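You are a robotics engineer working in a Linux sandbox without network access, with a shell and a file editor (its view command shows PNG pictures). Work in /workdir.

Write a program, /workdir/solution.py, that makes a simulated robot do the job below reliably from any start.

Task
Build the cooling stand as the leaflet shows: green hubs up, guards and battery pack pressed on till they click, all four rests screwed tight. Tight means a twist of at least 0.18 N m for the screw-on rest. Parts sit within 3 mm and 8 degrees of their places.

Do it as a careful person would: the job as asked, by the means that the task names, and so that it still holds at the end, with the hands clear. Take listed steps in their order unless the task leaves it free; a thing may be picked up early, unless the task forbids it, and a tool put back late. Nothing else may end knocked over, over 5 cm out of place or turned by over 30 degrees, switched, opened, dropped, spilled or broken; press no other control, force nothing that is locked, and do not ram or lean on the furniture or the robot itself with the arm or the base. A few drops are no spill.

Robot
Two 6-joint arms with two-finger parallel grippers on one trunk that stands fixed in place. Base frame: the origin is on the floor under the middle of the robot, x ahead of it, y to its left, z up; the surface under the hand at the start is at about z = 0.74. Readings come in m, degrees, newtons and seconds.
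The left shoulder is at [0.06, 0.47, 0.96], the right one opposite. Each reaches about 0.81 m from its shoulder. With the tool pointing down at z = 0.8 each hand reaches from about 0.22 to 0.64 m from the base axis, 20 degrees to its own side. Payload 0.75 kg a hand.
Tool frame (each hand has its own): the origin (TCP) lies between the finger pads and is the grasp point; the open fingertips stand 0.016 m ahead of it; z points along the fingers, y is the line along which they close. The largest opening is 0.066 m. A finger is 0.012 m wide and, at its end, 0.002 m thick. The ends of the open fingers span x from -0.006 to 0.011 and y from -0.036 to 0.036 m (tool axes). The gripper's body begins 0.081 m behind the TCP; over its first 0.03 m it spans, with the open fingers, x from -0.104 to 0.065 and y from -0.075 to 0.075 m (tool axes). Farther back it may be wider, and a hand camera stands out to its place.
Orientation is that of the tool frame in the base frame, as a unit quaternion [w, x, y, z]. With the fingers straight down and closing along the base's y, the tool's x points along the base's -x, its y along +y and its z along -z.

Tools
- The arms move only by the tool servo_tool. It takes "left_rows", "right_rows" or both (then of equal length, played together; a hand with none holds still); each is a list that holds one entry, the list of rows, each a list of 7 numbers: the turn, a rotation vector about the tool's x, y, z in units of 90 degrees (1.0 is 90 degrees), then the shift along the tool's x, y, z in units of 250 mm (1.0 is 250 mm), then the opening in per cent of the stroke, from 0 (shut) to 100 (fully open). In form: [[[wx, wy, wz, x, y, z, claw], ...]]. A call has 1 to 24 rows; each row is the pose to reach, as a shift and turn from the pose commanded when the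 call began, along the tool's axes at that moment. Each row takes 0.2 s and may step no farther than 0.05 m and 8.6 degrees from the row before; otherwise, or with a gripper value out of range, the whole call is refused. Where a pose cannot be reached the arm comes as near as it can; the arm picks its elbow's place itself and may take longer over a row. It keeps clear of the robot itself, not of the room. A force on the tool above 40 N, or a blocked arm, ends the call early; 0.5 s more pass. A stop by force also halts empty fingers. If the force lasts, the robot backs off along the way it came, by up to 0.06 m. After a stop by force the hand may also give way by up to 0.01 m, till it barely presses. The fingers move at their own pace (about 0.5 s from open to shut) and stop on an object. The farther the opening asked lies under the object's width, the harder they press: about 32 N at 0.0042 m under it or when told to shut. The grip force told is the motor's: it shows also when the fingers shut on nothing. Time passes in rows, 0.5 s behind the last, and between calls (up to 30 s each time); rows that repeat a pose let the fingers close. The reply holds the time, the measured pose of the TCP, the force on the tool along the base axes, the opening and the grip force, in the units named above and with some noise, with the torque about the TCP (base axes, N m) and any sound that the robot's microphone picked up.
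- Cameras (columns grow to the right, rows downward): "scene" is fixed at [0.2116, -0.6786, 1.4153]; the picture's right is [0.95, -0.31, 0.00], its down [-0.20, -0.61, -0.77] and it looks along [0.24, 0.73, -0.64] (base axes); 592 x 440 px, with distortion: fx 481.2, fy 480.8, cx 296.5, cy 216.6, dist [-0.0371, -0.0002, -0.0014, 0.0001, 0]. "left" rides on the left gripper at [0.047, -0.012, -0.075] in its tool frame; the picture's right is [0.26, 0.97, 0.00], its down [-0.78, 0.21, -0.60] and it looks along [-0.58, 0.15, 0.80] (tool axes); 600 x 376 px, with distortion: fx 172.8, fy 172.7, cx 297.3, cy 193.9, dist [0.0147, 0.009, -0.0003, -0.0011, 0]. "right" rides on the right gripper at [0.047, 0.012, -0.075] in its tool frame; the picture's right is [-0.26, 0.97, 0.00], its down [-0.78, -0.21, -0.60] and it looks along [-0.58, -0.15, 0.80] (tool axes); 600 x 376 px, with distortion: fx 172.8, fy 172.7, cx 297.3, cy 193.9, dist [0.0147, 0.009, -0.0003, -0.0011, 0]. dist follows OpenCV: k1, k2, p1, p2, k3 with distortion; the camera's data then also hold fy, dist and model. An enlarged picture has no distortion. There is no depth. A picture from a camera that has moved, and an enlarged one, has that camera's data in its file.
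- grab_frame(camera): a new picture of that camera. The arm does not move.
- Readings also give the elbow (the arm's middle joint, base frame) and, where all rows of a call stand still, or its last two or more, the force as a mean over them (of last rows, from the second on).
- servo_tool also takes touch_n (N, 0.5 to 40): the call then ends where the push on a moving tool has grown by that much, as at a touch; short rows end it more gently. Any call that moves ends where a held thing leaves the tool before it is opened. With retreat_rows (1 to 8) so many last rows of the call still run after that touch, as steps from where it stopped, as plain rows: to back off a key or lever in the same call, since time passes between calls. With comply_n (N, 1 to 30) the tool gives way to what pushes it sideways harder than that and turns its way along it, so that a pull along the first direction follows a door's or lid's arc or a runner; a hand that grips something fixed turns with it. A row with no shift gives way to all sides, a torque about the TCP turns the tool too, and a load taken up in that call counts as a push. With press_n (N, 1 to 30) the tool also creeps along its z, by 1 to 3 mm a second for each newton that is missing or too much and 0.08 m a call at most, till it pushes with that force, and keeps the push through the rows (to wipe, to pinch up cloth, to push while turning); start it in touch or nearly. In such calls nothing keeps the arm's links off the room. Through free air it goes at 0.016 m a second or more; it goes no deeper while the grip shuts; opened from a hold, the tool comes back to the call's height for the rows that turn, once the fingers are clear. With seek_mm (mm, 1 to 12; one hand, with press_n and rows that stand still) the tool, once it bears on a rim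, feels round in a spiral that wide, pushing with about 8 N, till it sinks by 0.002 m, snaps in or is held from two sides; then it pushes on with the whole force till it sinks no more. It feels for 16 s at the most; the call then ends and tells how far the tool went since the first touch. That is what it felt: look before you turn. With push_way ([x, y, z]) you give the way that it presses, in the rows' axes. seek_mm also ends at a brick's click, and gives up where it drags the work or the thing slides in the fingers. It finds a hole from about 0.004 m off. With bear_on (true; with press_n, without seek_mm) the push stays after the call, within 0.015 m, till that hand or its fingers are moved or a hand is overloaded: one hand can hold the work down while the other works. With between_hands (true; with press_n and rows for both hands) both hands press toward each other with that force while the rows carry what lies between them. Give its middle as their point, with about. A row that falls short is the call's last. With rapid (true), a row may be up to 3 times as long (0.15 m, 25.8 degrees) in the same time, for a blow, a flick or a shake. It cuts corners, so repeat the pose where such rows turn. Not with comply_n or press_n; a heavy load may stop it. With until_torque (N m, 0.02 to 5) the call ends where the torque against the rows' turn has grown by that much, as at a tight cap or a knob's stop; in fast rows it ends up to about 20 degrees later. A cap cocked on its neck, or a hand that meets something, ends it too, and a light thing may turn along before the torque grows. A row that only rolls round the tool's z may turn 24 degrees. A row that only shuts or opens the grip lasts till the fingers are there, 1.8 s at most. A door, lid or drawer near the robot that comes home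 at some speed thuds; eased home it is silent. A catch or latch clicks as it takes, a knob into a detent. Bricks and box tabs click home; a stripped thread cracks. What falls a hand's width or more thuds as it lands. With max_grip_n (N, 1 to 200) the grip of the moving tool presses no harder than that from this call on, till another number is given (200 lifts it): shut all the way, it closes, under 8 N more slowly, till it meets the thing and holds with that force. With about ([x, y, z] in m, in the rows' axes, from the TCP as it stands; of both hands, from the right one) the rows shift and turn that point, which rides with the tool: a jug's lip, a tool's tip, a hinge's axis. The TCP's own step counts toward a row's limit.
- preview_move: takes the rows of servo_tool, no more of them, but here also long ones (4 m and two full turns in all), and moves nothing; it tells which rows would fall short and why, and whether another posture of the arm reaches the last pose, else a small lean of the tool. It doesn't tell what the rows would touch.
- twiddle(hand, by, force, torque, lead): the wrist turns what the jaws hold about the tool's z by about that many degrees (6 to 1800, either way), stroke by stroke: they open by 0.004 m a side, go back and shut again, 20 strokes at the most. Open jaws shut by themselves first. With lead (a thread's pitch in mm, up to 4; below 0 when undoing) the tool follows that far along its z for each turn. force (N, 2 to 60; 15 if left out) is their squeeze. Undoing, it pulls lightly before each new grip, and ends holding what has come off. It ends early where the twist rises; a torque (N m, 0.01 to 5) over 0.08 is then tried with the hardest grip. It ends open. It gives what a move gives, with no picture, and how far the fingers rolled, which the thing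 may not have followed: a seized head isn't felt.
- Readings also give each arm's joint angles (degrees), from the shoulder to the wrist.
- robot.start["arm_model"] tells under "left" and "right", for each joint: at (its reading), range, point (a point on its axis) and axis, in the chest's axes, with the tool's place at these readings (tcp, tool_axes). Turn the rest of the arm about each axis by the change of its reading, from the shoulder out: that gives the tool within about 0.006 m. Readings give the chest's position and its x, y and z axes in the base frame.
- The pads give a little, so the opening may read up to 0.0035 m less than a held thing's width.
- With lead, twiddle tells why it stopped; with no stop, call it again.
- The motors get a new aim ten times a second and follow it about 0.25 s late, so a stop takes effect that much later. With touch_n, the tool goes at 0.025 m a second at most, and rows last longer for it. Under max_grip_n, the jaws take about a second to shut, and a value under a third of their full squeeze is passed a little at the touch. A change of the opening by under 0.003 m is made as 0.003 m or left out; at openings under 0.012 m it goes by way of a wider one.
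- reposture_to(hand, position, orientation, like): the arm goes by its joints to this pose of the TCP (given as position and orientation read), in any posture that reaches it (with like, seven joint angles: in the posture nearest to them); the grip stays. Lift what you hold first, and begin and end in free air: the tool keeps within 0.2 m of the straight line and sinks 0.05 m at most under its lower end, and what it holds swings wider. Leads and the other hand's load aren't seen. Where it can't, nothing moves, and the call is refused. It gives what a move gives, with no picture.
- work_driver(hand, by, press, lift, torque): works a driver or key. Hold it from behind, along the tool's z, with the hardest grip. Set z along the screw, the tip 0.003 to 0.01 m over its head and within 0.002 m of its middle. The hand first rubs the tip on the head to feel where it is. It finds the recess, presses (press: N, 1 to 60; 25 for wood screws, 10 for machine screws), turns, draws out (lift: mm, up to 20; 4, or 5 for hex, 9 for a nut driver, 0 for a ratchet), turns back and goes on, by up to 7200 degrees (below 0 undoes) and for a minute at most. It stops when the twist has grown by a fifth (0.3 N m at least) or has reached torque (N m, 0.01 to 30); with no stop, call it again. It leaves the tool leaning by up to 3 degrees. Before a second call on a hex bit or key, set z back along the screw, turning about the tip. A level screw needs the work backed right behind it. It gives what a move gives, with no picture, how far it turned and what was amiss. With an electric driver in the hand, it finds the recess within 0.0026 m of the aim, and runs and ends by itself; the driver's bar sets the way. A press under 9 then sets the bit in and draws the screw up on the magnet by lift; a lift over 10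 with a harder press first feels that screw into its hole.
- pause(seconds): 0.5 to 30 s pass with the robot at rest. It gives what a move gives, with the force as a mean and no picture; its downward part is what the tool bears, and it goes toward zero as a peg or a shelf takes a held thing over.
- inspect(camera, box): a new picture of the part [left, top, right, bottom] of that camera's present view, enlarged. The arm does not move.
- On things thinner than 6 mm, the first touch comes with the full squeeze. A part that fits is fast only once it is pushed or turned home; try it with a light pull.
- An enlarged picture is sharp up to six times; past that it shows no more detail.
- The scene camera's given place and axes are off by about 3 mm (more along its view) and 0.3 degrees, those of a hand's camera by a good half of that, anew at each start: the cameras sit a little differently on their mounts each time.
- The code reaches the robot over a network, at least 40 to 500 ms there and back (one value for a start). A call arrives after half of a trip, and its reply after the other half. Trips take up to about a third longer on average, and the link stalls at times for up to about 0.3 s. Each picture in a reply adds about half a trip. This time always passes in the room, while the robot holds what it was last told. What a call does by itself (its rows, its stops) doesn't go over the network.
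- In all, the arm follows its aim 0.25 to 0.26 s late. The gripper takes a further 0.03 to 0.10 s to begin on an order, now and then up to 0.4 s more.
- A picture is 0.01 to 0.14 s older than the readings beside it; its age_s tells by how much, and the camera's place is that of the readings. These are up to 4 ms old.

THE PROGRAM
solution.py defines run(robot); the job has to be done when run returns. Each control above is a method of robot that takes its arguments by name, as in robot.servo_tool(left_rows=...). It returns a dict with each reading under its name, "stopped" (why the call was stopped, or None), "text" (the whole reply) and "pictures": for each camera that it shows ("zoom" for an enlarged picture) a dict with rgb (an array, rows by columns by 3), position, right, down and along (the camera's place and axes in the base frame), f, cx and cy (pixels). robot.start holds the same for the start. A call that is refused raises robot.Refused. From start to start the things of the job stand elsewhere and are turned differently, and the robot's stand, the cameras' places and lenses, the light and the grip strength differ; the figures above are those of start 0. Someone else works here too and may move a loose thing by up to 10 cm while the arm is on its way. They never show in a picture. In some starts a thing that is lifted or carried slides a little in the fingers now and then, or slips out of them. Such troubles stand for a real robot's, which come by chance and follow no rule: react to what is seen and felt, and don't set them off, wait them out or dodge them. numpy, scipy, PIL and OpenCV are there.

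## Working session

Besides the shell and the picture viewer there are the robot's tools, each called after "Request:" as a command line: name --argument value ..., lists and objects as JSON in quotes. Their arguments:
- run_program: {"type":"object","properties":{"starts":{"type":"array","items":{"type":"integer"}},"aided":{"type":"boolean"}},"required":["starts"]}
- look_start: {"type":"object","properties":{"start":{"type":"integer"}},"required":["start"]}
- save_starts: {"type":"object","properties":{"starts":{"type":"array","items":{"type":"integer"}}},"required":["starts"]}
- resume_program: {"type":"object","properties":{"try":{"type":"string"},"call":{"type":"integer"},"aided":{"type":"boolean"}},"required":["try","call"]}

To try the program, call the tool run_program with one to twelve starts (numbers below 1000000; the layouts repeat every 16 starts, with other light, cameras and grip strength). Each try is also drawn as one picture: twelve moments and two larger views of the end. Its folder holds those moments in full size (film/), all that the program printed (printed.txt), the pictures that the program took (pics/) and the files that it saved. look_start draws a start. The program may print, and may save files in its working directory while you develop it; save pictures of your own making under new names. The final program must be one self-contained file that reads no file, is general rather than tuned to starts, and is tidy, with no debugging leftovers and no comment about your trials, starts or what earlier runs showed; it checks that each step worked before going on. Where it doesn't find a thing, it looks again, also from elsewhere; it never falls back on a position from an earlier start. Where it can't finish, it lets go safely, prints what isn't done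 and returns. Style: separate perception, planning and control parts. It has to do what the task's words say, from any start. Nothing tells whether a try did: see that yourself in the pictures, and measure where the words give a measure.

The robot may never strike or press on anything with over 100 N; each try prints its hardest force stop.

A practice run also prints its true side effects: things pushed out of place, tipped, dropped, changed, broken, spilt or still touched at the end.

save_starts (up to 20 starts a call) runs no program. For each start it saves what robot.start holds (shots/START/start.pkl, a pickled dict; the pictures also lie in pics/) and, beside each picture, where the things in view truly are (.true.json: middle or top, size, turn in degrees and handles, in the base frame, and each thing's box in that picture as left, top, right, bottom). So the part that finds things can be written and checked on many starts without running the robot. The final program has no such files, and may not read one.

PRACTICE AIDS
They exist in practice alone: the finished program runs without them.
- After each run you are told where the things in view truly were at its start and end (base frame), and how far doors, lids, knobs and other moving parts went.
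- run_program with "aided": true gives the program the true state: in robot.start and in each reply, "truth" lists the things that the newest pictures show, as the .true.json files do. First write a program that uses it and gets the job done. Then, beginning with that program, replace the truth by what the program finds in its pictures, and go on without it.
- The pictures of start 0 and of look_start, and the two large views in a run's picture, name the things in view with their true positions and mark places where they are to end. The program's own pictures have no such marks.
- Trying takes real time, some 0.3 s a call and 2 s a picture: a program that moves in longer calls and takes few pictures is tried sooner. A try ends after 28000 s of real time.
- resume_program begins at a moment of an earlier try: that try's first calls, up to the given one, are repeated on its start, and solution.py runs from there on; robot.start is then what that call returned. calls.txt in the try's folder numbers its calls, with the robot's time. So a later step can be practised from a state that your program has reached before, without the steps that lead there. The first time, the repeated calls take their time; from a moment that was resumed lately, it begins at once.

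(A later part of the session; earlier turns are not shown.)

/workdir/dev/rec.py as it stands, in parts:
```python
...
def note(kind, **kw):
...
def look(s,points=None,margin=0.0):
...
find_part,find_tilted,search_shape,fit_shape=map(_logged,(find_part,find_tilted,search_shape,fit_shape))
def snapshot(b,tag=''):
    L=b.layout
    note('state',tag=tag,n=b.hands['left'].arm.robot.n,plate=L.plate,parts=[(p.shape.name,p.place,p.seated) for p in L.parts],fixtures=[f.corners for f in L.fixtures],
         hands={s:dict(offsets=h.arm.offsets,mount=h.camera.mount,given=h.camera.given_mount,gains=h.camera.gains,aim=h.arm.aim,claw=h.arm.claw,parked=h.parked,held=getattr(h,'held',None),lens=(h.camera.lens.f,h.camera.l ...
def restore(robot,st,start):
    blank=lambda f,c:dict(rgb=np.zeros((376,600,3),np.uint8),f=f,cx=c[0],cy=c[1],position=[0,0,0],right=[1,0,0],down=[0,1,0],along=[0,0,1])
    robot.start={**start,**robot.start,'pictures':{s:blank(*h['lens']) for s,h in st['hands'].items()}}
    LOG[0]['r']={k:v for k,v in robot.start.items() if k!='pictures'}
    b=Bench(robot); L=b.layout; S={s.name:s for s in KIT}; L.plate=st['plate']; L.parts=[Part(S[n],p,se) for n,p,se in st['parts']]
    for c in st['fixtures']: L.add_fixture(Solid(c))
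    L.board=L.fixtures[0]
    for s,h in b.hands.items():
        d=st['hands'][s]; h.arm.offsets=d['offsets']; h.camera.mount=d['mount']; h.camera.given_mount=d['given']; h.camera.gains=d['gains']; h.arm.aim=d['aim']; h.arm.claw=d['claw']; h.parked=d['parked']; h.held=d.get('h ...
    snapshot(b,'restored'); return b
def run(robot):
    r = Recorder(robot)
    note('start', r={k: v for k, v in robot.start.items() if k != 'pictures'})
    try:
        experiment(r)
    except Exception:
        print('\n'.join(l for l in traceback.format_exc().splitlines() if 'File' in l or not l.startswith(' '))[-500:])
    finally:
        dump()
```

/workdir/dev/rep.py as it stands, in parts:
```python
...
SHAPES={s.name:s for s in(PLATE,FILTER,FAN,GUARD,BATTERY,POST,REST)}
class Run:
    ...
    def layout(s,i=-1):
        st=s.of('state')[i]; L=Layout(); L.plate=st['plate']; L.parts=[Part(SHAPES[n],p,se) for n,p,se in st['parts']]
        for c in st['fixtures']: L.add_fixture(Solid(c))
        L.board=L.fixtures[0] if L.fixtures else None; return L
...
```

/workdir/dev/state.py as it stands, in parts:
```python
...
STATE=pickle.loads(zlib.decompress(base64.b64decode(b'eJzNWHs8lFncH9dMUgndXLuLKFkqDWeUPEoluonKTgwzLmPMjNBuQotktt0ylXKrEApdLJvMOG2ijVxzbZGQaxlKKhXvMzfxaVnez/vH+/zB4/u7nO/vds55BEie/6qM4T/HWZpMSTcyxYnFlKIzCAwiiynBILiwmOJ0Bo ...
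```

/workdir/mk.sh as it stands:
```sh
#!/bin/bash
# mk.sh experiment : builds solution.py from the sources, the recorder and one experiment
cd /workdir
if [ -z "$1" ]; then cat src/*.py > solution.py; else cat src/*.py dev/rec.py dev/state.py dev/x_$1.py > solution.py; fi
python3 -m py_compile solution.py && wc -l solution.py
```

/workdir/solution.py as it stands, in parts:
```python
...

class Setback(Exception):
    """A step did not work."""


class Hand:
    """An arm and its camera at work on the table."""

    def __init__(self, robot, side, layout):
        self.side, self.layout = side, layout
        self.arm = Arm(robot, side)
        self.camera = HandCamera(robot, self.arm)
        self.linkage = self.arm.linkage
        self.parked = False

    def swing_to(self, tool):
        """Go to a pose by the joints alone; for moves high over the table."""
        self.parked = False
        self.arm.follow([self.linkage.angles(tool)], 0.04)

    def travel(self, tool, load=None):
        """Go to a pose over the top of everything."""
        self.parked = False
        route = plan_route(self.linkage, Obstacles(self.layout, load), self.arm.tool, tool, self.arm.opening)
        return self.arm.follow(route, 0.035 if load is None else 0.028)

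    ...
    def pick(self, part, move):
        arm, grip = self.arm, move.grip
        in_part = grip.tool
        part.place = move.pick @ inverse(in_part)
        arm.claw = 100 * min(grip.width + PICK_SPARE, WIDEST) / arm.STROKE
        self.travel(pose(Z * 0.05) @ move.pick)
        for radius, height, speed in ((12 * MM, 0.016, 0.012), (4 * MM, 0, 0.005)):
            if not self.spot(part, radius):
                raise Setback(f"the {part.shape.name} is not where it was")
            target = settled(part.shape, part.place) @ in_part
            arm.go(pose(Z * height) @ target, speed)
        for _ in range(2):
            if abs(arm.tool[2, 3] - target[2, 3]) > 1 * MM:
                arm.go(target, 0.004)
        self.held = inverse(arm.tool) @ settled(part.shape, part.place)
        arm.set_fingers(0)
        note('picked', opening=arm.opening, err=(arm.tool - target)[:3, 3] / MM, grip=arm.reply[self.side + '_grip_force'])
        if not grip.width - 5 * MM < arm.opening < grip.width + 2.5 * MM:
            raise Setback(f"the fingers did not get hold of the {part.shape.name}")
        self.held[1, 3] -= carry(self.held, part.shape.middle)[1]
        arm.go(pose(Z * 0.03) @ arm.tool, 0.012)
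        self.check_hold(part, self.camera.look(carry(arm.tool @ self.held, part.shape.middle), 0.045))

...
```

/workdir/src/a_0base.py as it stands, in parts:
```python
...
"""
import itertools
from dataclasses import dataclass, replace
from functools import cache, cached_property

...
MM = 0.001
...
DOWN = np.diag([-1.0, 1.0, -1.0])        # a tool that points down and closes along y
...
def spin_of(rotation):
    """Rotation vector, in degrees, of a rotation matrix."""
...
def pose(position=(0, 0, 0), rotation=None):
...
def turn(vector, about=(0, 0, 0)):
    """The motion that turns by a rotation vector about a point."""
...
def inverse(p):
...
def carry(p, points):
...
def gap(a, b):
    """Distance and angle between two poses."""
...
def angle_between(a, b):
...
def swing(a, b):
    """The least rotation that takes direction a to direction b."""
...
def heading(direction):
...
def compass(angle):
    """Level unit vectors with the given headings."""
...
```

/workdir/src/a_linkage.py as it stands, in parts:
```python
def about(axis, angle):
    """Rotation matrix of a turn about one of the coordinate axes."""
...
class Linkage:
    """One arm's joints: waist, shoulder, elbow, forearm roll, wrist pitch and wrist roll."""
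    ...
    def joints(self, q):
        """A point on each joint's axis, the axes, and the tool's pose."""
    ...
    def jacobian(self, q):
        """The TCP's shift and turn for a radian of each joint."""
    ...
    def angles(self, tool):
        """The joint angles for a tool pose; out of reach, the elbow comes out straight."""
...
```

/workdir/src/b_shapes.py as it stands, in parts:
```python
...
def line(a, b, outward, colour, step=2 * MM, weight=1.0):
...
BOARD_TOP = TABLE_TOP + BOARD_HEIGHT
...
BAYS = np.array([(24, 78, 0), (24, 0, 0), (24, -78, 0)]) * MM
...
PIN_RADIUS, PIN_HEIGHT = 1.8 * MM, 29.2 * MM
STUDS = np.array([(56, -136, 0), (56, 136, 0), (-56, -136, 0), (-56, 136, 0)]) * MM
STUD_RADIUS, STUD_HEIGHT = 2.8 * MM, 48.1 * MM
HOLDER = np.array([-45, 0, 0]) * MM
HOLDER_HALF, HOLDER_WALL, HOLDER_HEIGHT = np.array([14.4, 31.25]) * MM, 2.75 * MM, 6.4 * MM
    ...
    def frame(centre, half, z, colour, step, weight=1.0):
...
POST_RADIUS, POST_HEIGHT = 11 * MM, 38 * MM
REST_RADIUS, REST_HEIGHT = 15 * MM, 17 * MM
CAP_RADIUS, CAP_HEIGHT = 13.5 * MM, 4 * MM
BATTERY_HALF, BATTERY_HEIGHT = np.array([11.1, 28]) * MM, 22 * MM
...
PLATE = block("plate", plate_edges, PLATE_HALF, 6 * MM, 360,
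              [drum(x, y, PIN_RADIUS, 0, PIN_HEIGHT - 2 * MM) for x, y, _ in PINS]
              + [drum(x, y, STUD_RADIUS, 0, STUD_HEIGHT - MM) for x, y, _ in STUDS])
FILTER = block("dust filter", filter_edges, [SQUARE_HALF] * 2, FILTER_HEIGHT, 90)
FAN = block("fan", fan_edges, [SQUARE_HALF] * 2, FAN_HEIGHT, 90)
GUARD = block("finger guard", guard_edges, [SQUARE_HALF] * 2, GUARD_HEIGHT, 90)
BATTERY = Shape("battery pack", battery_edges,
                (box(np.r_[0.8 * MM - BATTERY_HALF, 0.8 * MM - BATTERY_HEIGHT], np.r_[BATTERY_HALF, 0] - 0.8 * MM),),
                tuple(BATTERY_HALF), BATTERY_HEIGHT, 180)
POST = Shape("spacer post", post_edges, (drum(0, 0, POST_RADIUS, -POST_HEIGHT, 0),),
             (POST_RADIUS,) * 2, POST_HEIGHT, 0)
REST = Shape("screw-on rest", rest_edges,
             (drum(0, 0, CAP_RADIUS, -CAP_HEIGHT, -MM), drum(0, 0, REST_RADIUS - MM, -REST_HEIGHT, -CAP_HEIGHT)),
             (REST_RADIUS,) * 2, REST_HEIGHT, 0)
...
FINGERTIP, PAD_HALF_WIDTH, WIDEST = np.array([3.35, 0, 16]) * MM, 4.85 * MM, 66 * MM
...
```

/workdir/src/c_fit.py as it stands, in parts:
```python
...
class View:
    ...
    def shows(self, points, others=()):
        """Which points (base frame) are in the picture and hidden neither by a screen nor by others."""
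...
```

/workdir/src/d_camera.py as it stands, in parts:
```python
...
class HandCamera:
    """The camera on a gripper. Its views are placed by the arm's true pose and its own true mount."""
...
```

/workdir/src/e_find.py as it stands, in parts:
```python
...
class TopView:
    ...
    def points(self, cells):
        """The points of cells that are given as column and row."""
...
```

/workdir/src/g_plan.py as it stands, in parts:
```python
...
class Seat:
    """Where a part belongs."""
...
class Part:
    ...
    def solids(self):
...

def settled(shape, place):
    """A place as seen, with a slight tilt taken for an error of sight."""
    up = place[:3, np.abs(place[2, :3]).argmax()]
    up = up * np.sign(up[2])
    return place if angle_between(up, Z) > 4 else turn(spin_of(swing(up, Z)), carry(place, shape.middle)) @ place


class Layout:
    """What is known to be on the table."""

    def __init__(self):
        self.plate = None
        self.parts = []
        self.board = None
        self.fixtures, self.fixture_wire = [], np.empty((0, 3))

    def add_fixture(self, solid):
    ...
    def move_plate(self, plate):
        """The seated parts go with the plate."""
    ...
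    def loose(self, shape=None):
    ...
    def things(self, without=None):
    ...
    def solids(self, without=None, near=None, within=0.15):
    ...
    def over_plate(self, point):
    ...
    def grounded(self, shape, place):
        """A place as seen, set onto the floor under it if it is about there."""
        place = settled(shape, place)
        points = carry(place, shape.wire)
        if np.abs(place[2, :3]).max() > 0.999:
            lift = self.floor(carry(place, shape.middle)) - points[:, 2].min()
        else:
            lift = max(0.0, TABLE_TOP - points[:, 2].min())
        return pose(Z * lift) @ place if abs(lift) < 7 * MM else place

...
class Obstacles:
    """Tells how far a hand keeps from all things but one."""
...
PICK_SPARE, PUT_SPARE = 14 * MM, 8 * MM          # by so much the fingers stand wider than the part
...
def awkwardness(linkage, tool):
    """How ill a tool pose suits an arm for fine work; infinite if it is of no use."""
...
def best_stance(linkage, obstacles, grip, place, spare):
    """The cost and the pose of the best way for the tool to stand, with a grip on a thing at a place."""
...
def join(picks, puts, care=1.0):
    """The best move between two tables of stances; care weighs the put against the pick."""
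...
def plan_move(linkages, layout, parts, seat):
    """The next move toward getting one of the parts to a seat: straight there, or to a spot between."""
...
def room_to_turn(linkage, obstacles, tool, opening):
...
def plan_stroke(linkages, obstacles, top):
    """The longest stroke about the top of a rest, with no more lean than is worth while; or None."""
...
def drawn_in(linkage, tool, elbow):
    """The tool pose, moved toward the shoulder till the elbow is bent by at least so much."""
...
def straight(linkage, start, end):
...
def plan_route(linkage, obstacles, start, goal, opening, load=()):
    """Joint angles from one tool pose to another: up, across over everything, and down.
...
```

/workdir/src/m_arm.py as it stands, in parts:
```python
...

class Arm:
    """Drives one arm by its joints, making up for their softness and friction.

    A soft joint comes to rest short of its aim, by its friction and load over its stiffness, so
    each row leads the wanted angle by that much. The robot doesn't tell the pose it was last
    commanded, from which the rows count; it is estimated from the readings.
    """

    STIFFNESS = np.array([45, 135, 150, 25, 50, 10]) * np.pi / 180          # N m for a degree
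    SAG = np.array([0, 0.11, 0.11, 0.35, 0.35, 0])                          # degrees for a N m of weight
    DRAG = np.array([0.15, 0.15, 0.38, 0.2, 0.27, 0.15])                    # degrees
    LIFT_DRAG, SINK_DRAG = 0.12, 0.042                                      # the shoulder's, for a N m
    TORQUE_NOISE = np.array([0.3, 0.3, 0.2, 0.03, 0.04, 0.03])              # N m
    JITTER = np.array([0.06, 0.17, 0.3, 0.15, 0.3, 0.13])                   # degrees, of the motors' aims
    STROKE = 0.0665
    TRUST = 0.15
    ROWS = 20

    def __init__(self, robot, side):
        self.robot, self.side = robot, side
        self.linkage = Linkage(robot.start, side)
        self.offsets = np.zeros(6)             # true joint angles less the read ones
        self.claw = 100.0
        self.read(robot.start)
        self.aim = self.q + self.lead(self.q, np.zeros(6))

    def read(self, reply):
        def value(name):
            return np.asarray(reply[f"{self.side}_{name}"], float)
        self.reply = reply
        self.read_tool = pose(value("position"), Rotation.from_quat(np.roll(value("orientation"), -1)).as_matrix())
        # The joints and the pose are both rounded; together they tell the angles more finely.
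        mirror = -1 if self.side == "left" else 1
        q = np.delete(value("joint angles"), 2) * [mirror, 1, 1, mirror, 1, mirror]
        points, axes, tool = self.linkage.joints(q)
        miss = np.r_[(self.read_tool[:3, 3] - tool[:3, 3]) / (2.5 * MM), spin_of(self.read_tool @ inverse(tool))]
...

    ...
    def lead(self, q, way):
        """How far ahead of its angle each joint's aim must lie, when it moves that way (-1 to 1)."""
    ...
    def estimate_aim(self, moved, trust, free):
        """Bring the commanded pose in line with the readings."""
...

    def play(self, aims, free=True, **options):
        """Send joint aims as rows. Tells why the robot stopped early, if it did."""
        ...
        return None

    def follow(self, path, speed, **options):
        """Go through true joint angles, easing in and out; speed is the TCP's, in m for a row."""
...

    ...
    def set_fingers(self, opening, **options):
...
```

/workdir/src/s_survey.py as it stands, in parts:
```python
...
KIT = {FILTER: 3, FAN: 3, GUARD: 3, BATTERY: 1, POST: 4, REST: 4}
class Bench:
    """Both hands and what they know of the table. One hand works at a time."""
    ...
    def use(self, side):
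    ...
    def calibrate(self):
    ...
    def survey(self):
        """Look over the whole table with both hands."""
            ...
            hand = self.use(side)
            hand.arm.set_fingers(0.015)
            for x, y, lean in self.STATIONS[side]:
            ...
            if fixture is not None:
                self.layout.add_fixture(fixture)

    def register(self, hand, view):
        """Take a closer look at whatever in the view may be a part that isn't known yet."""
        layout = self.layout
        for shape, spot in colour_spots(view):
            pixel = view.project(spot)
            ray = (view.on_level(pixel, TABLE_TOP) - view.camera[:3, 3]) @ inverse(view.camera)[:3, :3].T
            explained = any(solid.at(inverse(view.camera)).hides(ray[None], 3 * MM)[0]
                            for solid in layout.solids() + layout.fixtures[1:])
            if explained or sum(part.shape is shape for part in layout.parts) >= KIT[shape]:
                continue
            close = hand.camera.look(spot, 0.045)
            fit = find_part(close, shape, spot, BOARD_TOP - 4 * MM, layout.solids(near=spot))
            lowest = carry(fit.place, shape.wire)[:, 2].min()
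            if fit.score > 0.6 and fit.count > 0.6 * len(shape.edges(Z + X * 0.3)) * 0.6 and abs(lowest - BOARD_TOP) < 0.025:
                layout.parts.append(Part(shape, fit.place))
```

```bash
cd /workdir && python3 - <<'E'
s=open('src/g_plan.py').read()
a=s.index('def settled('); b=s.index('class Layout:')
s=s[:a]+'''def settled(shape, place):
    """A place as seen, with a slight tilt taken for an error of sight."""
    axis = place[:3, 2]
    square = Z * np.sign(axis[2]) if abs(axis[2]) > 0.7 else axis * (1, 1, 0)
    if angle_between(axis, square) > 4:
        return place
    return turn(spin_of(swing(axis, square)), carry(place, shape.middle)) @ place


'''+s[b:]
s=s.replace("if np.abs(place[2, :3]).max() > 0.999:","if not 0.001 < abs(place[2, 2]) < 0.999:")
open('src/g_plan.py','w').write(s)

s=open('src/m_arm.py').read()
s=s.replace('''class Arm:
''','''class Setback(Exception):
    """A step did not work."""


class Arm:
''')
s=s.replace('''        self.claw = 100.0
''','''        self.claw = WIDEST                     # the opening that is asked for
        self.sounds = ""
''')
s=s.replace('''        self.reply = reply
''','''        self.sounds += str(reply.get("heard") or "")
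''')
a=s.index('    def play('); b=s.index('    def follow(')
s=s[:a]+'''    def send(self, steps, **options):
        """One call, with rows given as poses relative to the last commanded one."""
        claw = float(np.clip(100 * self.claw / self.STROKE, 0, 100))
        rows = [np.r_[spin_of(step) / 90, step[:3, 3] / 0.25, claw].tolist() for step in steps]
        try:
            reply = self.robot.servo_tool(**{f"{self.side}_rows": [rows]}, **options)
        except self.robot.Refused as refusal:
            raise Setback(f"a move was refused: {refusal}") from refusal
        self.read(reply)
        if reply["stopped"]:
            self.aim = self.q
            if "commanded pose is now the measured one" not in reply["stopped"]:
                self.estimate_aim(None, 1.0, False)
            raise Setback(reply["stopped"])

    def play(self, aims, trust=TRUST, free=True):
        """Send joint aims as rows. free tells that the tool touches nothing fixed."""
        for chunk in np.array_split(aims, -(-len(aims) // self.ROWS)):
            origin, before = inverse(self.linkage.tool(self.aim)), self.q
            self.send([origin @ self.linkage.tool(aim) for aim in chunk])
            self.aim = chunk[-1]
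            self.estimate_aim(self.q - before, trust, free)

'''+s[b:]
s=s.replace("    ROWS = 20\n","    ROWS = 24\n")
a=s.index('    def follow(')
s=s[:a]+'''    def follow(self, path, speed, free=True):
        """Go through true joint angles, easing in and out; speed is the TCP's, in m for a row."""
        knots = np.vstack([self.q, np.asarray(path) - self.offsets])
        if knots[-1, 2] < 20 or (knots[-1] < self.linkage.low).any() or (knots[-1] > self.linkage.high).any():
            raise Setback("a pose is out of reach")
        lengths = [max(distance, angle * 0.006, np.abs(b - a).max() * 0.003, 1e-9) for a, b in zip(knots, knots[1:])
                   for distance, angle in [gap(self.linkage.tool(a), self.linkage.tool(b))]]
        marks = np.r_[0, np.cumsum(lengths)]
        count = int(np.ceil(1.5 * marks[-1] / speed)) + 1
        shares = np.linspace(0, 1, count + 1)
        along = marks[-1] * shares ** 2 * (3 - 2 * shares)
        wanted = np.array([np.interp(along, marks, column) for column in knots.T]).T
        segments = np.clip(np.searchsorted(marks, along[1:]) - 1, 0, len(lengths) - 1)
        ways = np.clip(np.diff(knots, axis=0)[segments] / (0.3 * self.DRAG), -1, 1)
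        self.play([q + self.lead(q, way) for q, way in zip(wanted[1:], ways)], free=free)

    def go(self, tool, speed, free=True):
        """Go to a true tool pose along a straight line."""
        self.follow(straight(self.linkage, self.tool, tool), speed, free)

    def rise(self, height):
        self.go(drawn_in(self.linkage, pose(Z * height) @ self.tool, 24), 0.012)

    def open(self, opening):
        self.claw = opening
        self.send([np.eye(4)])

    def shut(self, squeeze=200):
        self.claw = 0.0
        self.send([np.eye(4)], max_grip_n=squeeze)

    def bear(self, force):
        """Push on what the tool touches with a force, given in the base frame, by straining the joints."""
        torque = self.linkage.jacobian(self.q + self.offsets)[:3].T @ force
        aim = self.q + self.lead(self.q, np.clip(torque / self.TORQUE_NOISE, -1, 1)) + torque / self.STIFFNESS
        count = int(gap(self.linkage.tool(self.aim), self.linkage.tool(aim))[0] / 0.012) + 2
        self.play([*np.linspace(self.aim, aim, count)[1:], aim], 0.0, False)
'''
open('src/m_arm.py','w').write(s)
E
cat > src/n_hand.py <<'E'


# ======================================================================================
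# Control: a hand's skills
# ======================================================================================

class Hand:
    """An arm and its camera at work on the table."""

    def __init__(self, robot, side, layout):
        self.side, self.layout = side, layout
        self.arm = Arm(robot, side)
        self.camera = HandCamera(robot, self.arm)
        self.linkage = self.arm.linkage
        self.parked = False
        self.part = self.grip = None           # what the fingers hold, and how as last seen

    # ---- getting about

    def swing_to(self, tool):
        """Go to a pose by the joints alone; for moves high over the table."""
        self.parked = False
        self.arm.follow([self.linkage.angles(tool)], 0.04)

    def travel(self, tool):
        """Go to a pose over the top of everything."""
        self.parked = False
        arm = self.arm
        route = plan_route(self.linkage, Obstacles(self.layout, self.part), arm.tool, tool,
                           max(arm.opening, arm.claw), self.grip.load if self.part else ())
        arm.follow(route, 0.028 if self.part else 0.035)

    def park(self):
        if not self.parked:
            home = pose(self.linkage.shoulder + (0.21, 0, 0.04), DOWN)
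            (self.swing_to if self.layout.board is None else self.travel)(home)
            self.parked = True

    # ---- looking

    def spot(self, part, radius):
        """Look at a loose part and bring its place up to date. Gives the place as seen, or None."""
        shape = part.shape
        view = self.camera.look(part.middle, radius + 1.5 * max(*shape.half, shape.height / 2))
        leeway = (8, 5, 0.5 if shape is POST and abs(part.place[2, 2]) > 0.99 else 4, 8)
        fit = search_shape(view, shape, [part.place], leeway, radius, self.layout.solids(part, part.middle))
        if fit.score < 0.55:
            return None
        part.place = self.layout.grounded(shape, fit.place)
        return settled(shape, fit.place)

    def check_hold(self, *also):
        """See how the part lies in the fingers, in a picture that also shows some other points."""
        part, tool, shape = self.part, self.arm.tool, self.part.shape
        part.place = tool @ inverse(self.grip.tool)
        if self.arm.opening < self.grip.width - 5 * MM:
            raise Setback(f"the {shape.name} has slipped out")
        view = self.camera.look([part.middle, *also], 0.075 if also else 0.05)
        leeway = (2, 2, 1 if shape is POST else 2, 3)
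        fit = search_shape(view, shape, [part.place], leeway, 3 * MM)
        if fit.score < 0.7:
            slid = [turn(tool[:3, 1] * angle, carry(tool, FINGERTIP * (1, 0, 0.7))) @ part.place
                    for angle in range(-32, 33, 8)]
            other = search_shape(view, shape, slid, (4, 4, 4, 4), 9 * MM, tries=5)
            other = fit_shape(view, shape, other.place, leeway, 4)
            fit = other if other.score > fit.score + 0.1 else fit
        if fit.score < 0.45:
            raise Setback(f"the {shape.name} does not lie right in the fingers")
        part.place = fit.place
        self.grip = replace(self.grip, tool=inverse(fit.place) @ tool)
        return view

    def check_plate(self, view, near):
        """Bring the plate's place up to date, most exactly near a point."""
        layout = self.layout
        others = [solid for part in layout.parts if part.seat or part is self.part for solid in part.solids]
        pivot = carry(inverse(layout.plate), near)
        fit = fit_shape(view, PLATE, layout.plate, (3, 1, 0.25, 1), 8, others, pivot)
        if fit.score < 0.6:
            wide = search_shape(view, PLATE, [layout.plate], (10, 1, 0.25, 4), 15 * MM, others, pivot)
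            fit = wide if wide.score > fit.score + 0.1 else fit
        if fit.score < 0.45 and fit.count > 25:
            raise Setback("the plate is not where it was")
        if fit.count > 25:
            layout.move_plate(turn(spin_of(swing(fit.place[:3, 2], Z)), near) @ fit.place)

    def examine(self, shape, place):
        """Look at a part that should be on the plate at a place, given in the plate's frame."""
        layout = self.layout
        middle = carry(layout.plate @ place, shape.middle)
        view = self.camera.look(middle, 0.07)
        self.check_plate(view, middle)
        others = [solid for part in layout.things() if np.linalg.norm((part.middle - middle)[:2]) > 5 * MM
                  or part.shape is PLATE for solid in part.solids]
        fit = fit_shape(view, shape, layout.plate @ place, (1, 2, 1 if shape.period else 0.3, 1.5), 8, others)
        return replace(fit, place=inverse(layout.plate) @ fit.place)

    # ---- taking and letting go

    def pick(self, move):
        arm, part, grip = self.arm, move.part, move.grip
        part.place = move.pick @ inverse(grip.tool)
        arm.claw = min(grip.width + PICK_SPARE, WIDEST)
        self.travel(pose(Z * 0.05) @ move.pick)
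        for radius, height, speed in ((12 * MM, 0.016, 0.012), (4 * MM, 0, 0.005)):
            place = self.spot(part, radius)
            if place is None:
                raise Setback(f"the {part.shape.name} is not where it was")
            arm.go(pose(Z * height) @ place @ grip.tool, speed)
        self.land(place @ grip.tool, (2 * MM, 2 * MM, 1 * MM))
        self.part, self.grip = part, replace(grip, tool=inverse(place) @ arm.tool)
        arm.shut()
        note('picked', opening=arm.opening, err=(arm.tool - place @ grip.tool)[:3, 3] / MM)
        if not grip.width - 5 * MM < arm.opening < grip.width + 2.5 * MM:
            self.part = None
            raise Setback(f"the fingers did not get hold of the {part.shape.name}")
        off_middle = carry(inverse(self.grip.tool), part.shape.middle)[1]
        self.grip = replace(grip, tool=self.grip.tool @ pose(Y * off_middle))
        arm.rise(0.05)
        self.check_hold()

    def land(self, tool, tolerance):
        """Edge closer to a pose till the tool is within the tolerance along x, y and z."""
        for _ in range(3):
            if (np.abs(self.arm.tool - tool)[:3, 3] > tolerance).any():
                self.arm.go(tool, 0.004)

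    def release(self):
        arm, part = self.arm, self.part
        part.place = arm.tool @ inverse(self.grip.tool)
        self.part = None
        arm.open(self.grip.width + PUT_SPARE)

    def set_down(self, tool, grip):
        """Put the held part on the table, where a tool pose and a grip would have it."""
        part, goal = self.part, tool @ inverse(grip.tool)
        self.travel(pose(Z * 0.05) @ tool)
        with suppress(Setback):
            self.check_hold()
        exact = goal @ self.grip.tool
        if gap(exact, tool)[1] < 10 and awkwardness(self.linkage, exact) < np.inf:
            tool = exact
        lowest = [carry(place, part.shape.wire)[:, 2].min() for place in (goal, tool @ inverse(self.grip.tool))]
        self.arm.go(pose(Z * (lowest[0] - lowest[1] - 2 * MM)) @ tool, 0.008, free=False)
        self.release()
        part.place = self.layout.grounded(part.shape, part.place)
        self.arm.rise(0.05)

    # ---- fitting

    def tool_over(self, goal, height):
        """The tool pose that has the held part so high over a goal in the plate's frame."""
        return pose(Z * height) @ self.layout.plate @ goal @ self.grip.tool

    def sight(self, goal):
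        """How far the held part's holes are beside those at a goal, and how high over them."""
        shape = self.part.shape
        middle = carry(self.layout.plate @ goal, shape.middle)
        self.check_plate(self.check_hold(middle), middle)
        holes = np.array([(-1, 1, 0), (1, -1, 0)]) * np.minimum([*shape.half, 0], 20 * MM) * bool(shape.period)
        holes = holes - Z * shape.height
        miss = carry(self.part.place, holes) - carry(self.layout.plate @ goal, holes)
        note('miss', err=miss / MM, tilt=spin_of(swing(Z, self.part.place[:3, 2])), f=self.arm.force)
        return np.linalg.norm(miss[:, :2], axis=1).max(), miss[:, 2].mean()

    def thread(self, seat):
        """Bring the held part over its pins, stud or holder and let it down as far as it goes by itself."""
        arm, layout = self.arm, self.layout
        _, tool = best_stance(self.linkage, Obstacles(layout, self.part), self.grip, layout.plate @ seat.place, PUT_SPARE)
        if tool is None:
            raise Setback(f"the {seat.shape.name} lies askew in the fingers")
        goal = inverse(layout.plate) @ tool @ inverse(self.grip.tool)
        self.travel(self.tool_over(goal, seat.entry + 0.018))
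        self.sight(goal)
        for _ in range(6):
            for _ in range(5):
                arm.go(self.tool_over(goal, seat.entry + 3 * MM), 0.005)
                if self.sight(goal)[0] < 0.9 * MM:
                    break
            depth = arm.tool[2, 3] - self.tool_over(goal, max(seat.entry - 8 * MM, -3 * MM))[2, 3]
            arm.go(pose(-Z * depth) @ arm.tool, 0.004, free=False)
            height = self.sight(goal)[1]
            note('probe', below=(seat.entry - height) / MM)
            if height < seat.entry - 2 * MM:
                if seat.entry > 11 * MM:
                    arm.go(self.tool_over(goal, -2 * MM), 0.006, free=False)
                return goal
        raise Setback(f"the {seat.shape.name} would not go on")

    def press(self):
        """Push the held part down harder and harder till it clicks. Tells if it did."""
        arm = self.arm
        arm.sounds = ""
        for force in (8, 12, 16, 20, 24, 27, 30):
            with suppress(Setback):
                arm.bear(-Z * force)
            note('press', F=force, f=arm.force, heard=arm.sounds)
            if "snap" in arm.sounds or "click" in arm.sounds:
                break
        arm.bear(-Z)
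        return "snap" in arm.sounds or "click" in arm.sounds

    # ---- screwing

    def twist(self, top, angle, drift):
        """Turn clockwise about the upright through a point, with a drift on top. Gives the twist in N m."""
        arm, start = self.arm, self.arm.tool
        drift = drift - Z * THREAD_PITCH * angle / 360
        arm.follow([self.linkage.angles(pose(drift * share) @ turn(-Z * angle * share, top) @ start)
                    for share in np.linspace(0, 1, int(angle / 8) + 2)[1:]], 0.045, free=False)
        return arm.strain[5] / -arm.tool[2, 2]

    def start_thread(self, seat):
        """Give the held rest its first turn, as far as there is room, bearing on it lightly."""
        arm, top = self.arm, carry(self.layout.plate, seat.place[:3, 3])
        obstacles = Obstacles(self.layout, self.part)
        angle = 0
        while angle < 120 and room_to_turn(self.linkage, obstacles, turn(-Z * (angle + 5), top) @ arm.tool,
                                           self.grip.width + PUT_SPARE):
            angle += 5
        if angle:
            self.twist(top, angle, -Z * 4 * MM)

    def screw(self, part, stroke):
        """Run a rest down its stud, stroke by stroke, and tighten it."""
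        arm, layout, seat = self.arm, self.layout, part.seat
        height = (inverse(layout.plate) @ part.place - seat.place)[2, 3]
        squeeze, snug, drift = 10, False, np.zeros(3)

        def top():
            return carry(layout.plate, seat.place[:3, 3] + Z * height)

        arm.claw = stroke.grip.width + PICK_SPARE
        self.travel(pose(Z * 0.035) @ stroke.tool(top()))
        for count in range(int(10 * 360 / stroke.length) + 6):
            before = top()
            fit = self.examine(REST, pose(Z * height) @ seat.place)
            if fit.score < 0.45:
                raise Setback("the screw-on rest has come off its stud")
            height += 0.7 * ((fit.place - seat.place)[2, 3] - height)
            part.place = layout.plate @ pose(Z * height) @ seat.place
            if count:
                drift = np.clip(drift - 0.6 * (top() - before) * (1, 1, 0), -4 * MM, 4 * MM)
            self.land(stroke.tool(top()), (1.5 * MM, 1.5 * MM, 1.5 * MM))
            note('stroke', h=height / MM, top=top() / MM, off=(arm.tool - stroke.tool(top()))[:3, 3] / MM, drift=drift / MM)
            arm.shut(squeeze)
            done, twists = 0, [0.0]
            while done < stroke.length - 1:
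                angle = min(stroke.length - done, 4 if snug else 40 if height < 0.8 * MM else 150)
                bearing = -Z * 3 * MM * (height > 4.5 * MM)
                twists.append(self.twist(top(), angle, drift * angle / stroke.length + bearing))
                done, height = done + angle, max(height - THREAD_PITCH * angle / 360, -1 * MM)
                if snug and min(twists[-2:]) > TIGHT_TWIST:
                    note('tight', tw=np.array(twists) * 100, sounds=arm.sounds)
                    arm.open(stroke.grip.width + PICK_SPARE)
                    arm.rise(0.04)
                    return
                if done >= 40 if snug else twists[-1] > 0.14 and height < 1.5 * MM:
                    break
            note('turned', done=done, tw=np.array(twists[1:]) * 100, f=arm.force, op=arm.opening)
            snug = height < 1.5 * MM and max(twists[-2:]) > 0.14
            squeeze = max(18, min(squeeze + 3, 26)) if snug else 10
            arm.open(stroke.grip.width + PICK_SPARE)
            arm.follow([self.linkage.angles(stroke.tool(top(), angle))
                        for angle in np.linspace(done, 0, int(done / 8) + 2)], 0.045)
        raise Setback("the screw-on rest does not come tight")
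E
python3 - <<'E'
s=open('/workdir/src/a_0base.py').read()
s=s.replace("import itertools\n","import itertools\nfrom contextlib import suppress\n")
open('/workdir/src/a_0base.py','w').write(s)
s=open('/workdir/src/b_shapes.py').read()
s=s.replace("CAP_RADIUS, CAP_HEIGHT =","THREAD_PITCH = 1 * MM\nTIGHT_TWIST = 0.27          # N m as read: the 0.18 asked for, the wrist's friction, and some to spare\nCAP_RADIUS, CAP_HEIGHT =")
open('/workdir/src/b_shapes.py','w').write(s)
s=open('/workdir/src/s_survey.py').read()
s=s.replace("hand.arm.set_fingers(0.015)","hand.arm.open(0.015)")
s=s.replace('''                layout.parts.append(Part(shape, fit.place))''','''                layout.parts.append(Part(shape, fit.place))''')
s=s.replace('''                self.layout.add_fixture(fixture)
''','''                self.layout.add_fixture(fixture)
        for part in self.layout.parts:
            part.place = self.layout.grounded(part.shape, part.place)

    def look_from(self, point):
        """A wide view of the table round a point, by the nearer hand."""
        side = min(self.hands, key=lambda side: np.linalg.norm(point - self.linkages[side].shoulder))
        hand = self.use(side)
        outward = heading(point - hand.linkage.shoulder)
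        station = pose((*(point - compass(outward) * 0.05)[:2], 0.95), about(Z, outward) @ about(-Y, 15) @ DOWN)
        hand.arm.claw = 0.015
        hand.travel(drawn_in(hand.linkage, station, 36))
        return hand, hand.camera.look()

    def review(self, point):
        """Look again round a point: forget the loose parts that are gone, and take in those that are new."""
        layout = self.layout
        hand, view = self.look_from(point)
        for part in layout.loose():
            near = np.linalg.norm(part.middle - point) < 0.12 and view.shows(part.middle[None])[0]
            if near and hand.spot(part, 6 * MM) is None:
                layout.parts.remove(part)
        self.register(hand, view)

    def missing(self):
        return [shape for shape, count in KIT.items() if sum(part.shape is shape for part in self.layout.parts) < count]

    def search(self, point):
        """Look round a point, and then farther and farther from it, till the kit is complete."""
        self.review(point)
        spots = [np.array([x, y, BOARD_TOP]) for x in (0.36, 0.5, 0.64) for y in np.arange(-0.3, 0.55, 0.2)]
        for spot in sorted(spots, key=lambda spot: np.linalg.norm(spot - point)):
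            if self.missing():
                self.review(spot)
''')
s=s.replace("layout.parts.append(Part(shape, fit.place))","layout.parts.append(Part(shape, layout.grounded(shape, fit.place) if layout.board else fit.place))")
open('/workdir/src/s_survey.py','w').write(s)
E
cat > src/w_job.py <<'E'


# ======================================================================================
# The job: the leaflet's steps
# ======================================================================================

def seats_for(shape, spots, top, tips):
    """Seats with the part's top at one height over the plate, on things whose tips are at another."""
    return [Seat(shape, pose(spot + Z * top), tips - top + shape.height) for spot in spots]


SEATS = (seats_for(FILTER, BAYS, 8.7 * MM, PIN_HEIGHT)
         + seats_for(FAN, BAYS, 23.8 * MM, PIN_HEIGHT)
         + seats_for(GUARD, BAYS, 33 * MM, PIN_HEIGHT)
         + seats_for(BATTERY, [HOLDER], BATTERY_HEIGHT, HOLDER_HEIGHT)
         + seats_for(POST, STUDS, POST_HEIGHT, STUD_HEIGHT)
         + seats_for(REST, STUDS, POST_HEIGHT + REST_HEIGHT, STUD_HEIGHT))


class Builder:
    """Fills the seats one after the other, and starts a step anew where it went wrong."""

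    TRIES = 8

    def __init__(self, bench):
        self.bench, self.layout = bench, bench.layout
        self.done = []
        self.move = None

    def build(self):
        for seat in SEATS:
            for _ in range(self.TRIES):
                try:
                    self.advance(seat)
                except Setback as setback:
                    print(f"{seat.shape.name}: {setback}")
                    note('setback', why=str(setback))
                    self.recover(seat)
                snapshot(self.bench, 'step', done=len(self.done))
                if seat in self.done:
                    break
            else:
                raise Setback(f"a {seat.shape.name} could not be fitted")

    def advance(self, seat):
        """One move toward filling a seat."""
        layout = self.layout
        part = next((part for part in layout.parts if part.seat is seat), None)
        if part is None:
            parts = layout.loose(seat.shape)
            parts = [part for part in parts if layout.over_plate(part.middle)] or parts
            self.move = move = parts and plan_move(self.bench.linkages, layout, parts, seat)
            if not move:
                raise Setback("none can be taken")
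            note('plan', shape=seat.shape.name, side=move.side, final=move.final, cost=move.cost, at=move.part.middle / MM,
                 lean=angle_between(move.put[:3, 2], -Z), q=self.bench.linkages[move.side].angles(move.put))
            hand, part = self.bench.use(move.side), move.part
            hand.pick(move)
            if not move.final:
                hand.set_down(move.put, move.grip)
                return
            self.fit(hand, seat)
        if seat.shape is REST:
            stroke = plan_stroke(self.bench.linkages, Obstacles(layout, part), part.place[:3, 3])
            if stroke is None:
                raise Setback("there is no room to turn it")
            note('strokeplan', side=stroke.side, length=stroke.length, lean=angle_between(stroke.grip.tool[:3, 2], -Z))
            self.bench.use(stroke.side).screw(part, stroke)
        self.done.append(seat)

    def fit(self, hand, seat):
        """Put the held part into its seat, and see that it is there."""
        part, shape = hand.part, seat.shape
        goal = hand.thread(seat)
        if shape in (GUARD, BATTERY) and not hand.press():
            raise Setback("it did not click")
        if shape is REST:
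            hand.start_thread(seat)
        hand.release()
        hand.arm.rise(0.04)
        fit = hand.examine(shape, pose(Z * 5.3 * MM * (shape is REST)) @ seat.place)
        note('seated', shape=shape.name, score=fit.score, count=fit.count, off=(fit.place - seat.place)[:3, 3] / MM)
        if fit.score < 0.4 or gap(fit.place, seat.place)[0] > (8 * MM if shape is REST else 2.2 * MM):
            raise Setback("it does not sit in its place")
        part.seat, part.place = seat, self.layout.plate @ (fit.place if shape is REST else seat.place)

    def recover(self, seat):
        """Free the hands, and look what has become of things."""
        move = self.move
        for hand in self.bench.hands.values():
            if hand.parked:
                continue
            point = hand.arm.tool[:3, 3]
            if hand.part and hand.arm.opening < hand.grip.width - 5 * MM:
                self.layout.parts.remove(hand.part)
                hand.part = None
            if hand.part:
                hand.arm.rise(0.05)
                hand.set_down(move.pick, move.grip)
                point = move.pick[:3, 3]
            else:
                hand.arm.open(min(max(hand.arm.opening, hand.arm.claw) + PUT_SPARE, WIDEST))
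                hand.arm.rise(0.04)
        self.bench.search(point)
E
cat > src/z_run.py <<'E'


def run(robot):
    bench = Bench(robot)
    builder = Builder(bench)
    try:
        bench.calibrate()
        bench.survey()
        builder.build()
    except Setback as setback:
        print(f"Stopped: {setback}")
    for hand in bench.hands.values():
        hand.park()
E
cd dev && python3 - <<'E'
s=open('rec.py').read()
s=s.replace("def snapshot(b,tag=''):","def snapshot(b,tag='',**kw):").replace("note('state',tag=tag,","note('state',**kw,tag=tag,")
s=s.replace("(p.shape.name,p.place,p.seated)","(p.shape.name,p.place,SEATS.index(p.seat) if p.seat else None)")
s=s.replace("Part(S[n],p,se) for","Part(S[n],p,None if se is None or se is False else SEATS[se]) for").replace("held=getattr(h,'held',None),","").replace("; h.held=d.get('held')","")
s=s.replace("print('\\n'.join(l for","print('\\n'.join(l for").replace("[-500:]","[-900:]")
open('rec.py','w').write(s)
s=open('rep.py').read()
s=s.replace("Part(SHAPES[n],p,se)","Part(SHAPES[n],p,None if se is None or se is False else SEATS[se])")
open('rep.py','w').write(s)
E
cat > x_full.py <<'E'
def experiment(robot):
    if 'STATE' in globals() and robot.start['clock']>1:
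        b=restore(robot,*STATE); B=Builder(b); B.done=SEATS[:STATE[0].get('done',0)]; del SEATS[:0]
    else:
        b=Bench(robot); B=Builder(b); b.calibrate(); b.survey(); snapshot(b,'step',done=0)
        print([sum(p.shape is s for p in b.layout.parts) for s in KIT])
    try: B.build()
    finally: print('done',len(B.done),'clock',robot.last.get('clock'))
    for h in b.hands.values(): h.park()
E
cat > pl0.py <<'E'
from rep import *
import time
for run in sys.argv[1:]:
    r=Run(run); L=r.layout(0); LK={s:Linkage(r.start,s) for s in('right','left')}; print(run,L.plate[:3,3])
    for p in L.parts: p.place=L.grounded(p.shape,p.place)
    for seat in SEATS:
        t=time.time(); out=[]
        for _ in range(4):
            m=plan_move(LK,L,L.loose(seat.shape),seat)
            if not m: out.append('NONE'); break
            out.append('%s c%.1f lean%d el%d/%d'%(m.side[0],m.cost,angle_between(m.put[:3,2],-Z),LK[m.side].angles(m.pick)[2],LK[m.side].angles(m.put)[2])); m.part.place=m.put@inverse(m.grip.tool)
            if m.final: m.part.seat=seat; break
        if seat.shape is REST and m:
            s=plan_stroke(LK,Obstacles(L,m.part),m.part.place[:3,3]); out.append(s and 'stroke %s %d lean%d'%(s.side[0],s.length,angle_between(s.grip.tool[:3,2],-Z)))
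        print(' ',seat.shape.name[-6:],*out,'%.1fs'%(time.time()-t),end=' |')
    print()
E
python3 pl0.py 019_start11 020_start0 020_start2 020_start3
```

```text
019_start11 [0.52 0.05 0.77]
  filter l c2.1 lean9 el112/52 1.4s |  filter l c5.0 lean24 el53/48 0.5s |  filter r c8.0 lean29 el87/42 0.4s |  fan l c0.8 lean9 el104/51 0.6s |  fan l c4.2 lean24 el85/47 0.3s |  fan l c16.7 lean0 el120/59 r c7.4 lean29 el62/41 2.3s |   guard l c1.0 lean14 el70/59 0.5s |   guard l c4.1 lean24 el102/47 0.3s |   guard l c15.6 lean0 el54/59 r c6.3 lean35 el64/48 2.2s |  y pack r c8.8 lean0 el102/53 l c0.7 lean10 el66/51 2.2s |  r post r c2.7 lean24 el100/53 1.1s |  r post r c8.3 lean0 el91/68 l c0.3 lean9 el62/56 6.0s |  r post r c0.1 lean4 el106/60 0.7s |  r post r c8.3 lean9 el57/69 l c0.1 lean0 el52/79 3.4s |  n rest r c3.3 lean24 el100/52 stroke r 105 lean34 4.5s |  n rest r c10.3 lean0 el112/59 l c1.0 lean9 el53/55 stroke l 155 lean4 23.7s |  n rest r c0.7 lean4 el56/59 stroke r 300 lean0 1.9s |  n rest r c10.0 lean0 el71/52 l c0.7 lean0 el52/79 stroke l 300 lean0 10.3s |
020_start0 [0.52 0.06 0.77]
  filter l c2.0 lean9 el69/55 1.0s |  filter l c4.3 lean24 el71/53 0.4s |  filter r c8.5 lean40 el119/48 0.2s |  fan l c1.0 lean9 el81/55 0.5s |  fan l c3.4 lean24 el84/52 0.3s |  fan l c17.1 lean0 el114/59 r c7.7 lean40 el66/47 2.1s |   guard l c1.1 lean9 el133/54 0.6s |   guard l c2.2 lean24 el54/50 0.2s |   guard l c16.9 lean0 el98/59 r c7.5 lean40 el66/48 2.2s |  y pack r c10.0 lean9 el109/57 l c0.5 lean9 el52/55 2.1s |  r post r c2.9 lean25 el103/50 1.2s |  r post l c0.3 lean9 el89/58 0.8s |  r post r c0.1 lean5 el105/57 0.6s |  r post r c8.6 lean14 el56/75 l c0.1 lean0 el52/81 1.8s |  n rest r c3.6 lean25 el113/50 stroke r 105 lean34 2.9s |  n rest l c2.0 lean19 el55/72 stroke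 l 185 lean4 2.7s |  n rest r c0.7 lean5 el76/56 stroke r 300 lean0 1.6s |  n rest r c12.7 lean25 el47/87 l c0.7 lean0 el53/80 stroke l 300 lean0 8.6s |
020_start2 [0.52 0.05 0.77]
  filter l c2.4 lean9 el55/49 0.9s |  filter l c5.3 lean29 el79/52 0.4s |  filter r c6.6 lean29 el57/46 0.2s |  fan l c0.7 lean14 el92/56 0.4s |  fan l c4.4 lean29 el84/51 0.3s |  fan l c15.4 lean4 el52/66 r c5.8 lean34 el64/51 2.0s |   guard l c1.5 lean14 el115/56 0.4s |   guard l c4.3 lean29 el104/51 0.2s |   guard l c18.3 lean29 el56/76 r c5.7 lean29 el76/46 2.0s |  y pack r c9.0 lean34 el127/47 1.8s |  r post r c2.2 lean19 el62/47 1.1s |  r post l c8.0 lean45 el49/65 0.8s |  r post r c0.0 lean0 el99/55 0.6s |  r post r c8.1 lean0 el75/68 l c0.1 lean4 el54/84 1.7s |  n rest r c3.0 lean19 el107/46 stroke r 115 lean34 3.3s |  n rest r c10.3 lean0 el71/59 l c1.0 lean9 el53/53 stroke l 150 lean9 22.7s |  n rest r c0.6 lean0 el99/54 stroke r 300 lean0 2.1s |  n rest r c10.0 lean4 el58/61 l c0.7 lean0 el52/77 stroke l 300 lean0 9.3s |
020_start3 [0.48 0.04 0.77]
  filter l c1.7 lean0 el76/53 0.7s |  filter l c3.4 lean14 el86/49 0.5s |  filter r c3.5 lean20 el105/51 0.2s |  fan l c0.7 lean4 el102/60 0.6s |  fan l c2.3 lean19 el122/53 0.4s |  fan l c11.8 lean0 el128/75 r c2.5 lean20 el69/50 2.3s |   guard l c0.8 lean0 el82/52 0.4s |   guard l c2.6 lean19 el110/54 0.3s |   guard l c7.5 lean35 el62/44 0.1s |  y pack r c2.5 lean25 el49/53 0.2s |  r post r c0.6 lean9 el131/50 1.5s |  r post l c0.1 lean4 el55/64 1.2s |  r post r c0.0 lean0 el78/71 0.6s |  r post r c8.0 lean0 el94/55 l c0.0 lean0 el55/90 1.9s |  n rest r c1.4 lean14 el68/59 stroke r 150 lean19 4.1s |  n rest l c1.0 lean9 el53/70 stroke l 300 lean0 3.7s |  n rest r c0.6 lean0 el121/70 stroke r 300 lean0 2.4s |  n rest r c9.9 lean0 el108/55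 l c0.6 lean0 el55/89 stroke l 300 lean0 9.4s |
```

```bash
cd /workdir && python3 - <<'E'
s=open('src/w_job.py').read()
a=s.index('    def build('); b=s.index('    def advance(')
s=s[:a]+'''    def build(self):
        for seat in SEATS:
            tries = 0
            while seat not in self.done:
                tries += 1
                if tries > self.TRIES:
                    raise Setback(f"a {seat.shape.name} could not be fitted")
                try:
                    self.advance(seat)
                except Setback as setback:
                    print(f"{seat.shape.name}: {setback}")
                    note('setback', why=str(setback))
                    self.recover(seat)
                snapshot(self.bench, 'step', done=len(self.done))

'''+s[b:]
open('src/w_job.py','w').write(s)
E
sed -i 's/; del SEATS\[:0\]//' dev/x_full.py; : > dev/state.py; ./mk.sh full
```

```text
1873 solution.py
```

Request:
run_program --starts '[2]' --aided true

```text
start 2: the program ran to its end; ended at 69 s after 35 calls; force stops 0; side effects: none; picture: runs/025_start2/film.png
truly, at the start (base frame, m): stand plate middle [0.525, 0.05, 0.784], turned -90.0 degrees; dust filter middle [0.374, 0.181, 0.756], turned 84.0 degrees; quiet case fan middle [0.409, 0.329, 0.759], turned 172.0 degrees; dust filter middle [0.364, 0.073, 0.756], turned -170.0 degrees; quiet case fan middle [0.528, 0.473, 0.754], turned 81.0 degrees; dust filter middle [0.403, -0.012, 0.756], turned 108.0 degrees; quiet case fan middle [0.605, 0.281, 0.759], turned 120.0 degrees; spacer post middle [0.467, -0.317, 0.771], turned -63.0 degrees; spacer post middle [0.542, -0.285, 0.771], turned 78.0 degrees; spacer post middle [0.431, -0.14, 0.771], turned -53.0 degrees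; spacer post middle [0.65, -0.277, 0.759], turned 174.0 degrees; finger guard middle [0.368, 0.448, 0.756], turned 110.0 degrees; finger guard middle [0.419, 0.257, 0.756], turned 168.0 degrees; finger guard middle [0.718, 0.386, 0.744], turned 4.0 degrees; screw-on rest middle [0.6, -0.273, 0.76], turned 96.0 degrees; screw-on rest middle [0.573, -0.347, 0.76], turned -98.0 degrees
truly, at the end (base frame, m): stand plate middle [0.525, 0.05, 0.784], turned -90.0 degrees; dust filter middle [0.374, 0.181, 0.756], turned 84.0 degrees; quiet case fan middle [0.409, 0.329, 0.759], turned 172.0 degrees; dust filter middle [0.364, 0.073, 0.756], turned -170.0 degrees; quiet case fan middle [0.528, 0.473, 0.754], turned 81.0 degrees; dust filter middle [0.403, -0.012, 0.756], turned 108.0 degrees; quiet case fan middle [0.605, 0.281, 0.759], turned 120.0 degrees; spacer post middle [0.467, -0.317, 0.771], turned -63.0 degrees; spacer post middle [0.542, -0.285, 0.771], turned 78.0 degrees; spacer post middle [0.431, -0.14, 0.771], turned -53.0 degrees; spacer post middle [0.65, -0.277, 0.759], turned 174.0 degrees; finger guard middle [0.368, 0.448, 0.756], turned 110.0 degrees; finger guard middle [0.419, 0.257, 0.756], turned 168.0 degrees; finger guard middle [0.718, 0.386, 0.744], turned 4.0 degrees; screw-on rest middle [0.6, -0.273, 0.76], turned 96.0 degrees; screw-on rest middle [0.573, -0.347, 0.76], turned -98.0 degrees
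Traceback (most recent call last):
  File "solution.py", line 1860, in run
  File "solution.py", line 1869, in experiment
  File "solution.py", line 1634, in survey
TypeError: drawn_in() missing 1 required positional argument: 'elbow'
```

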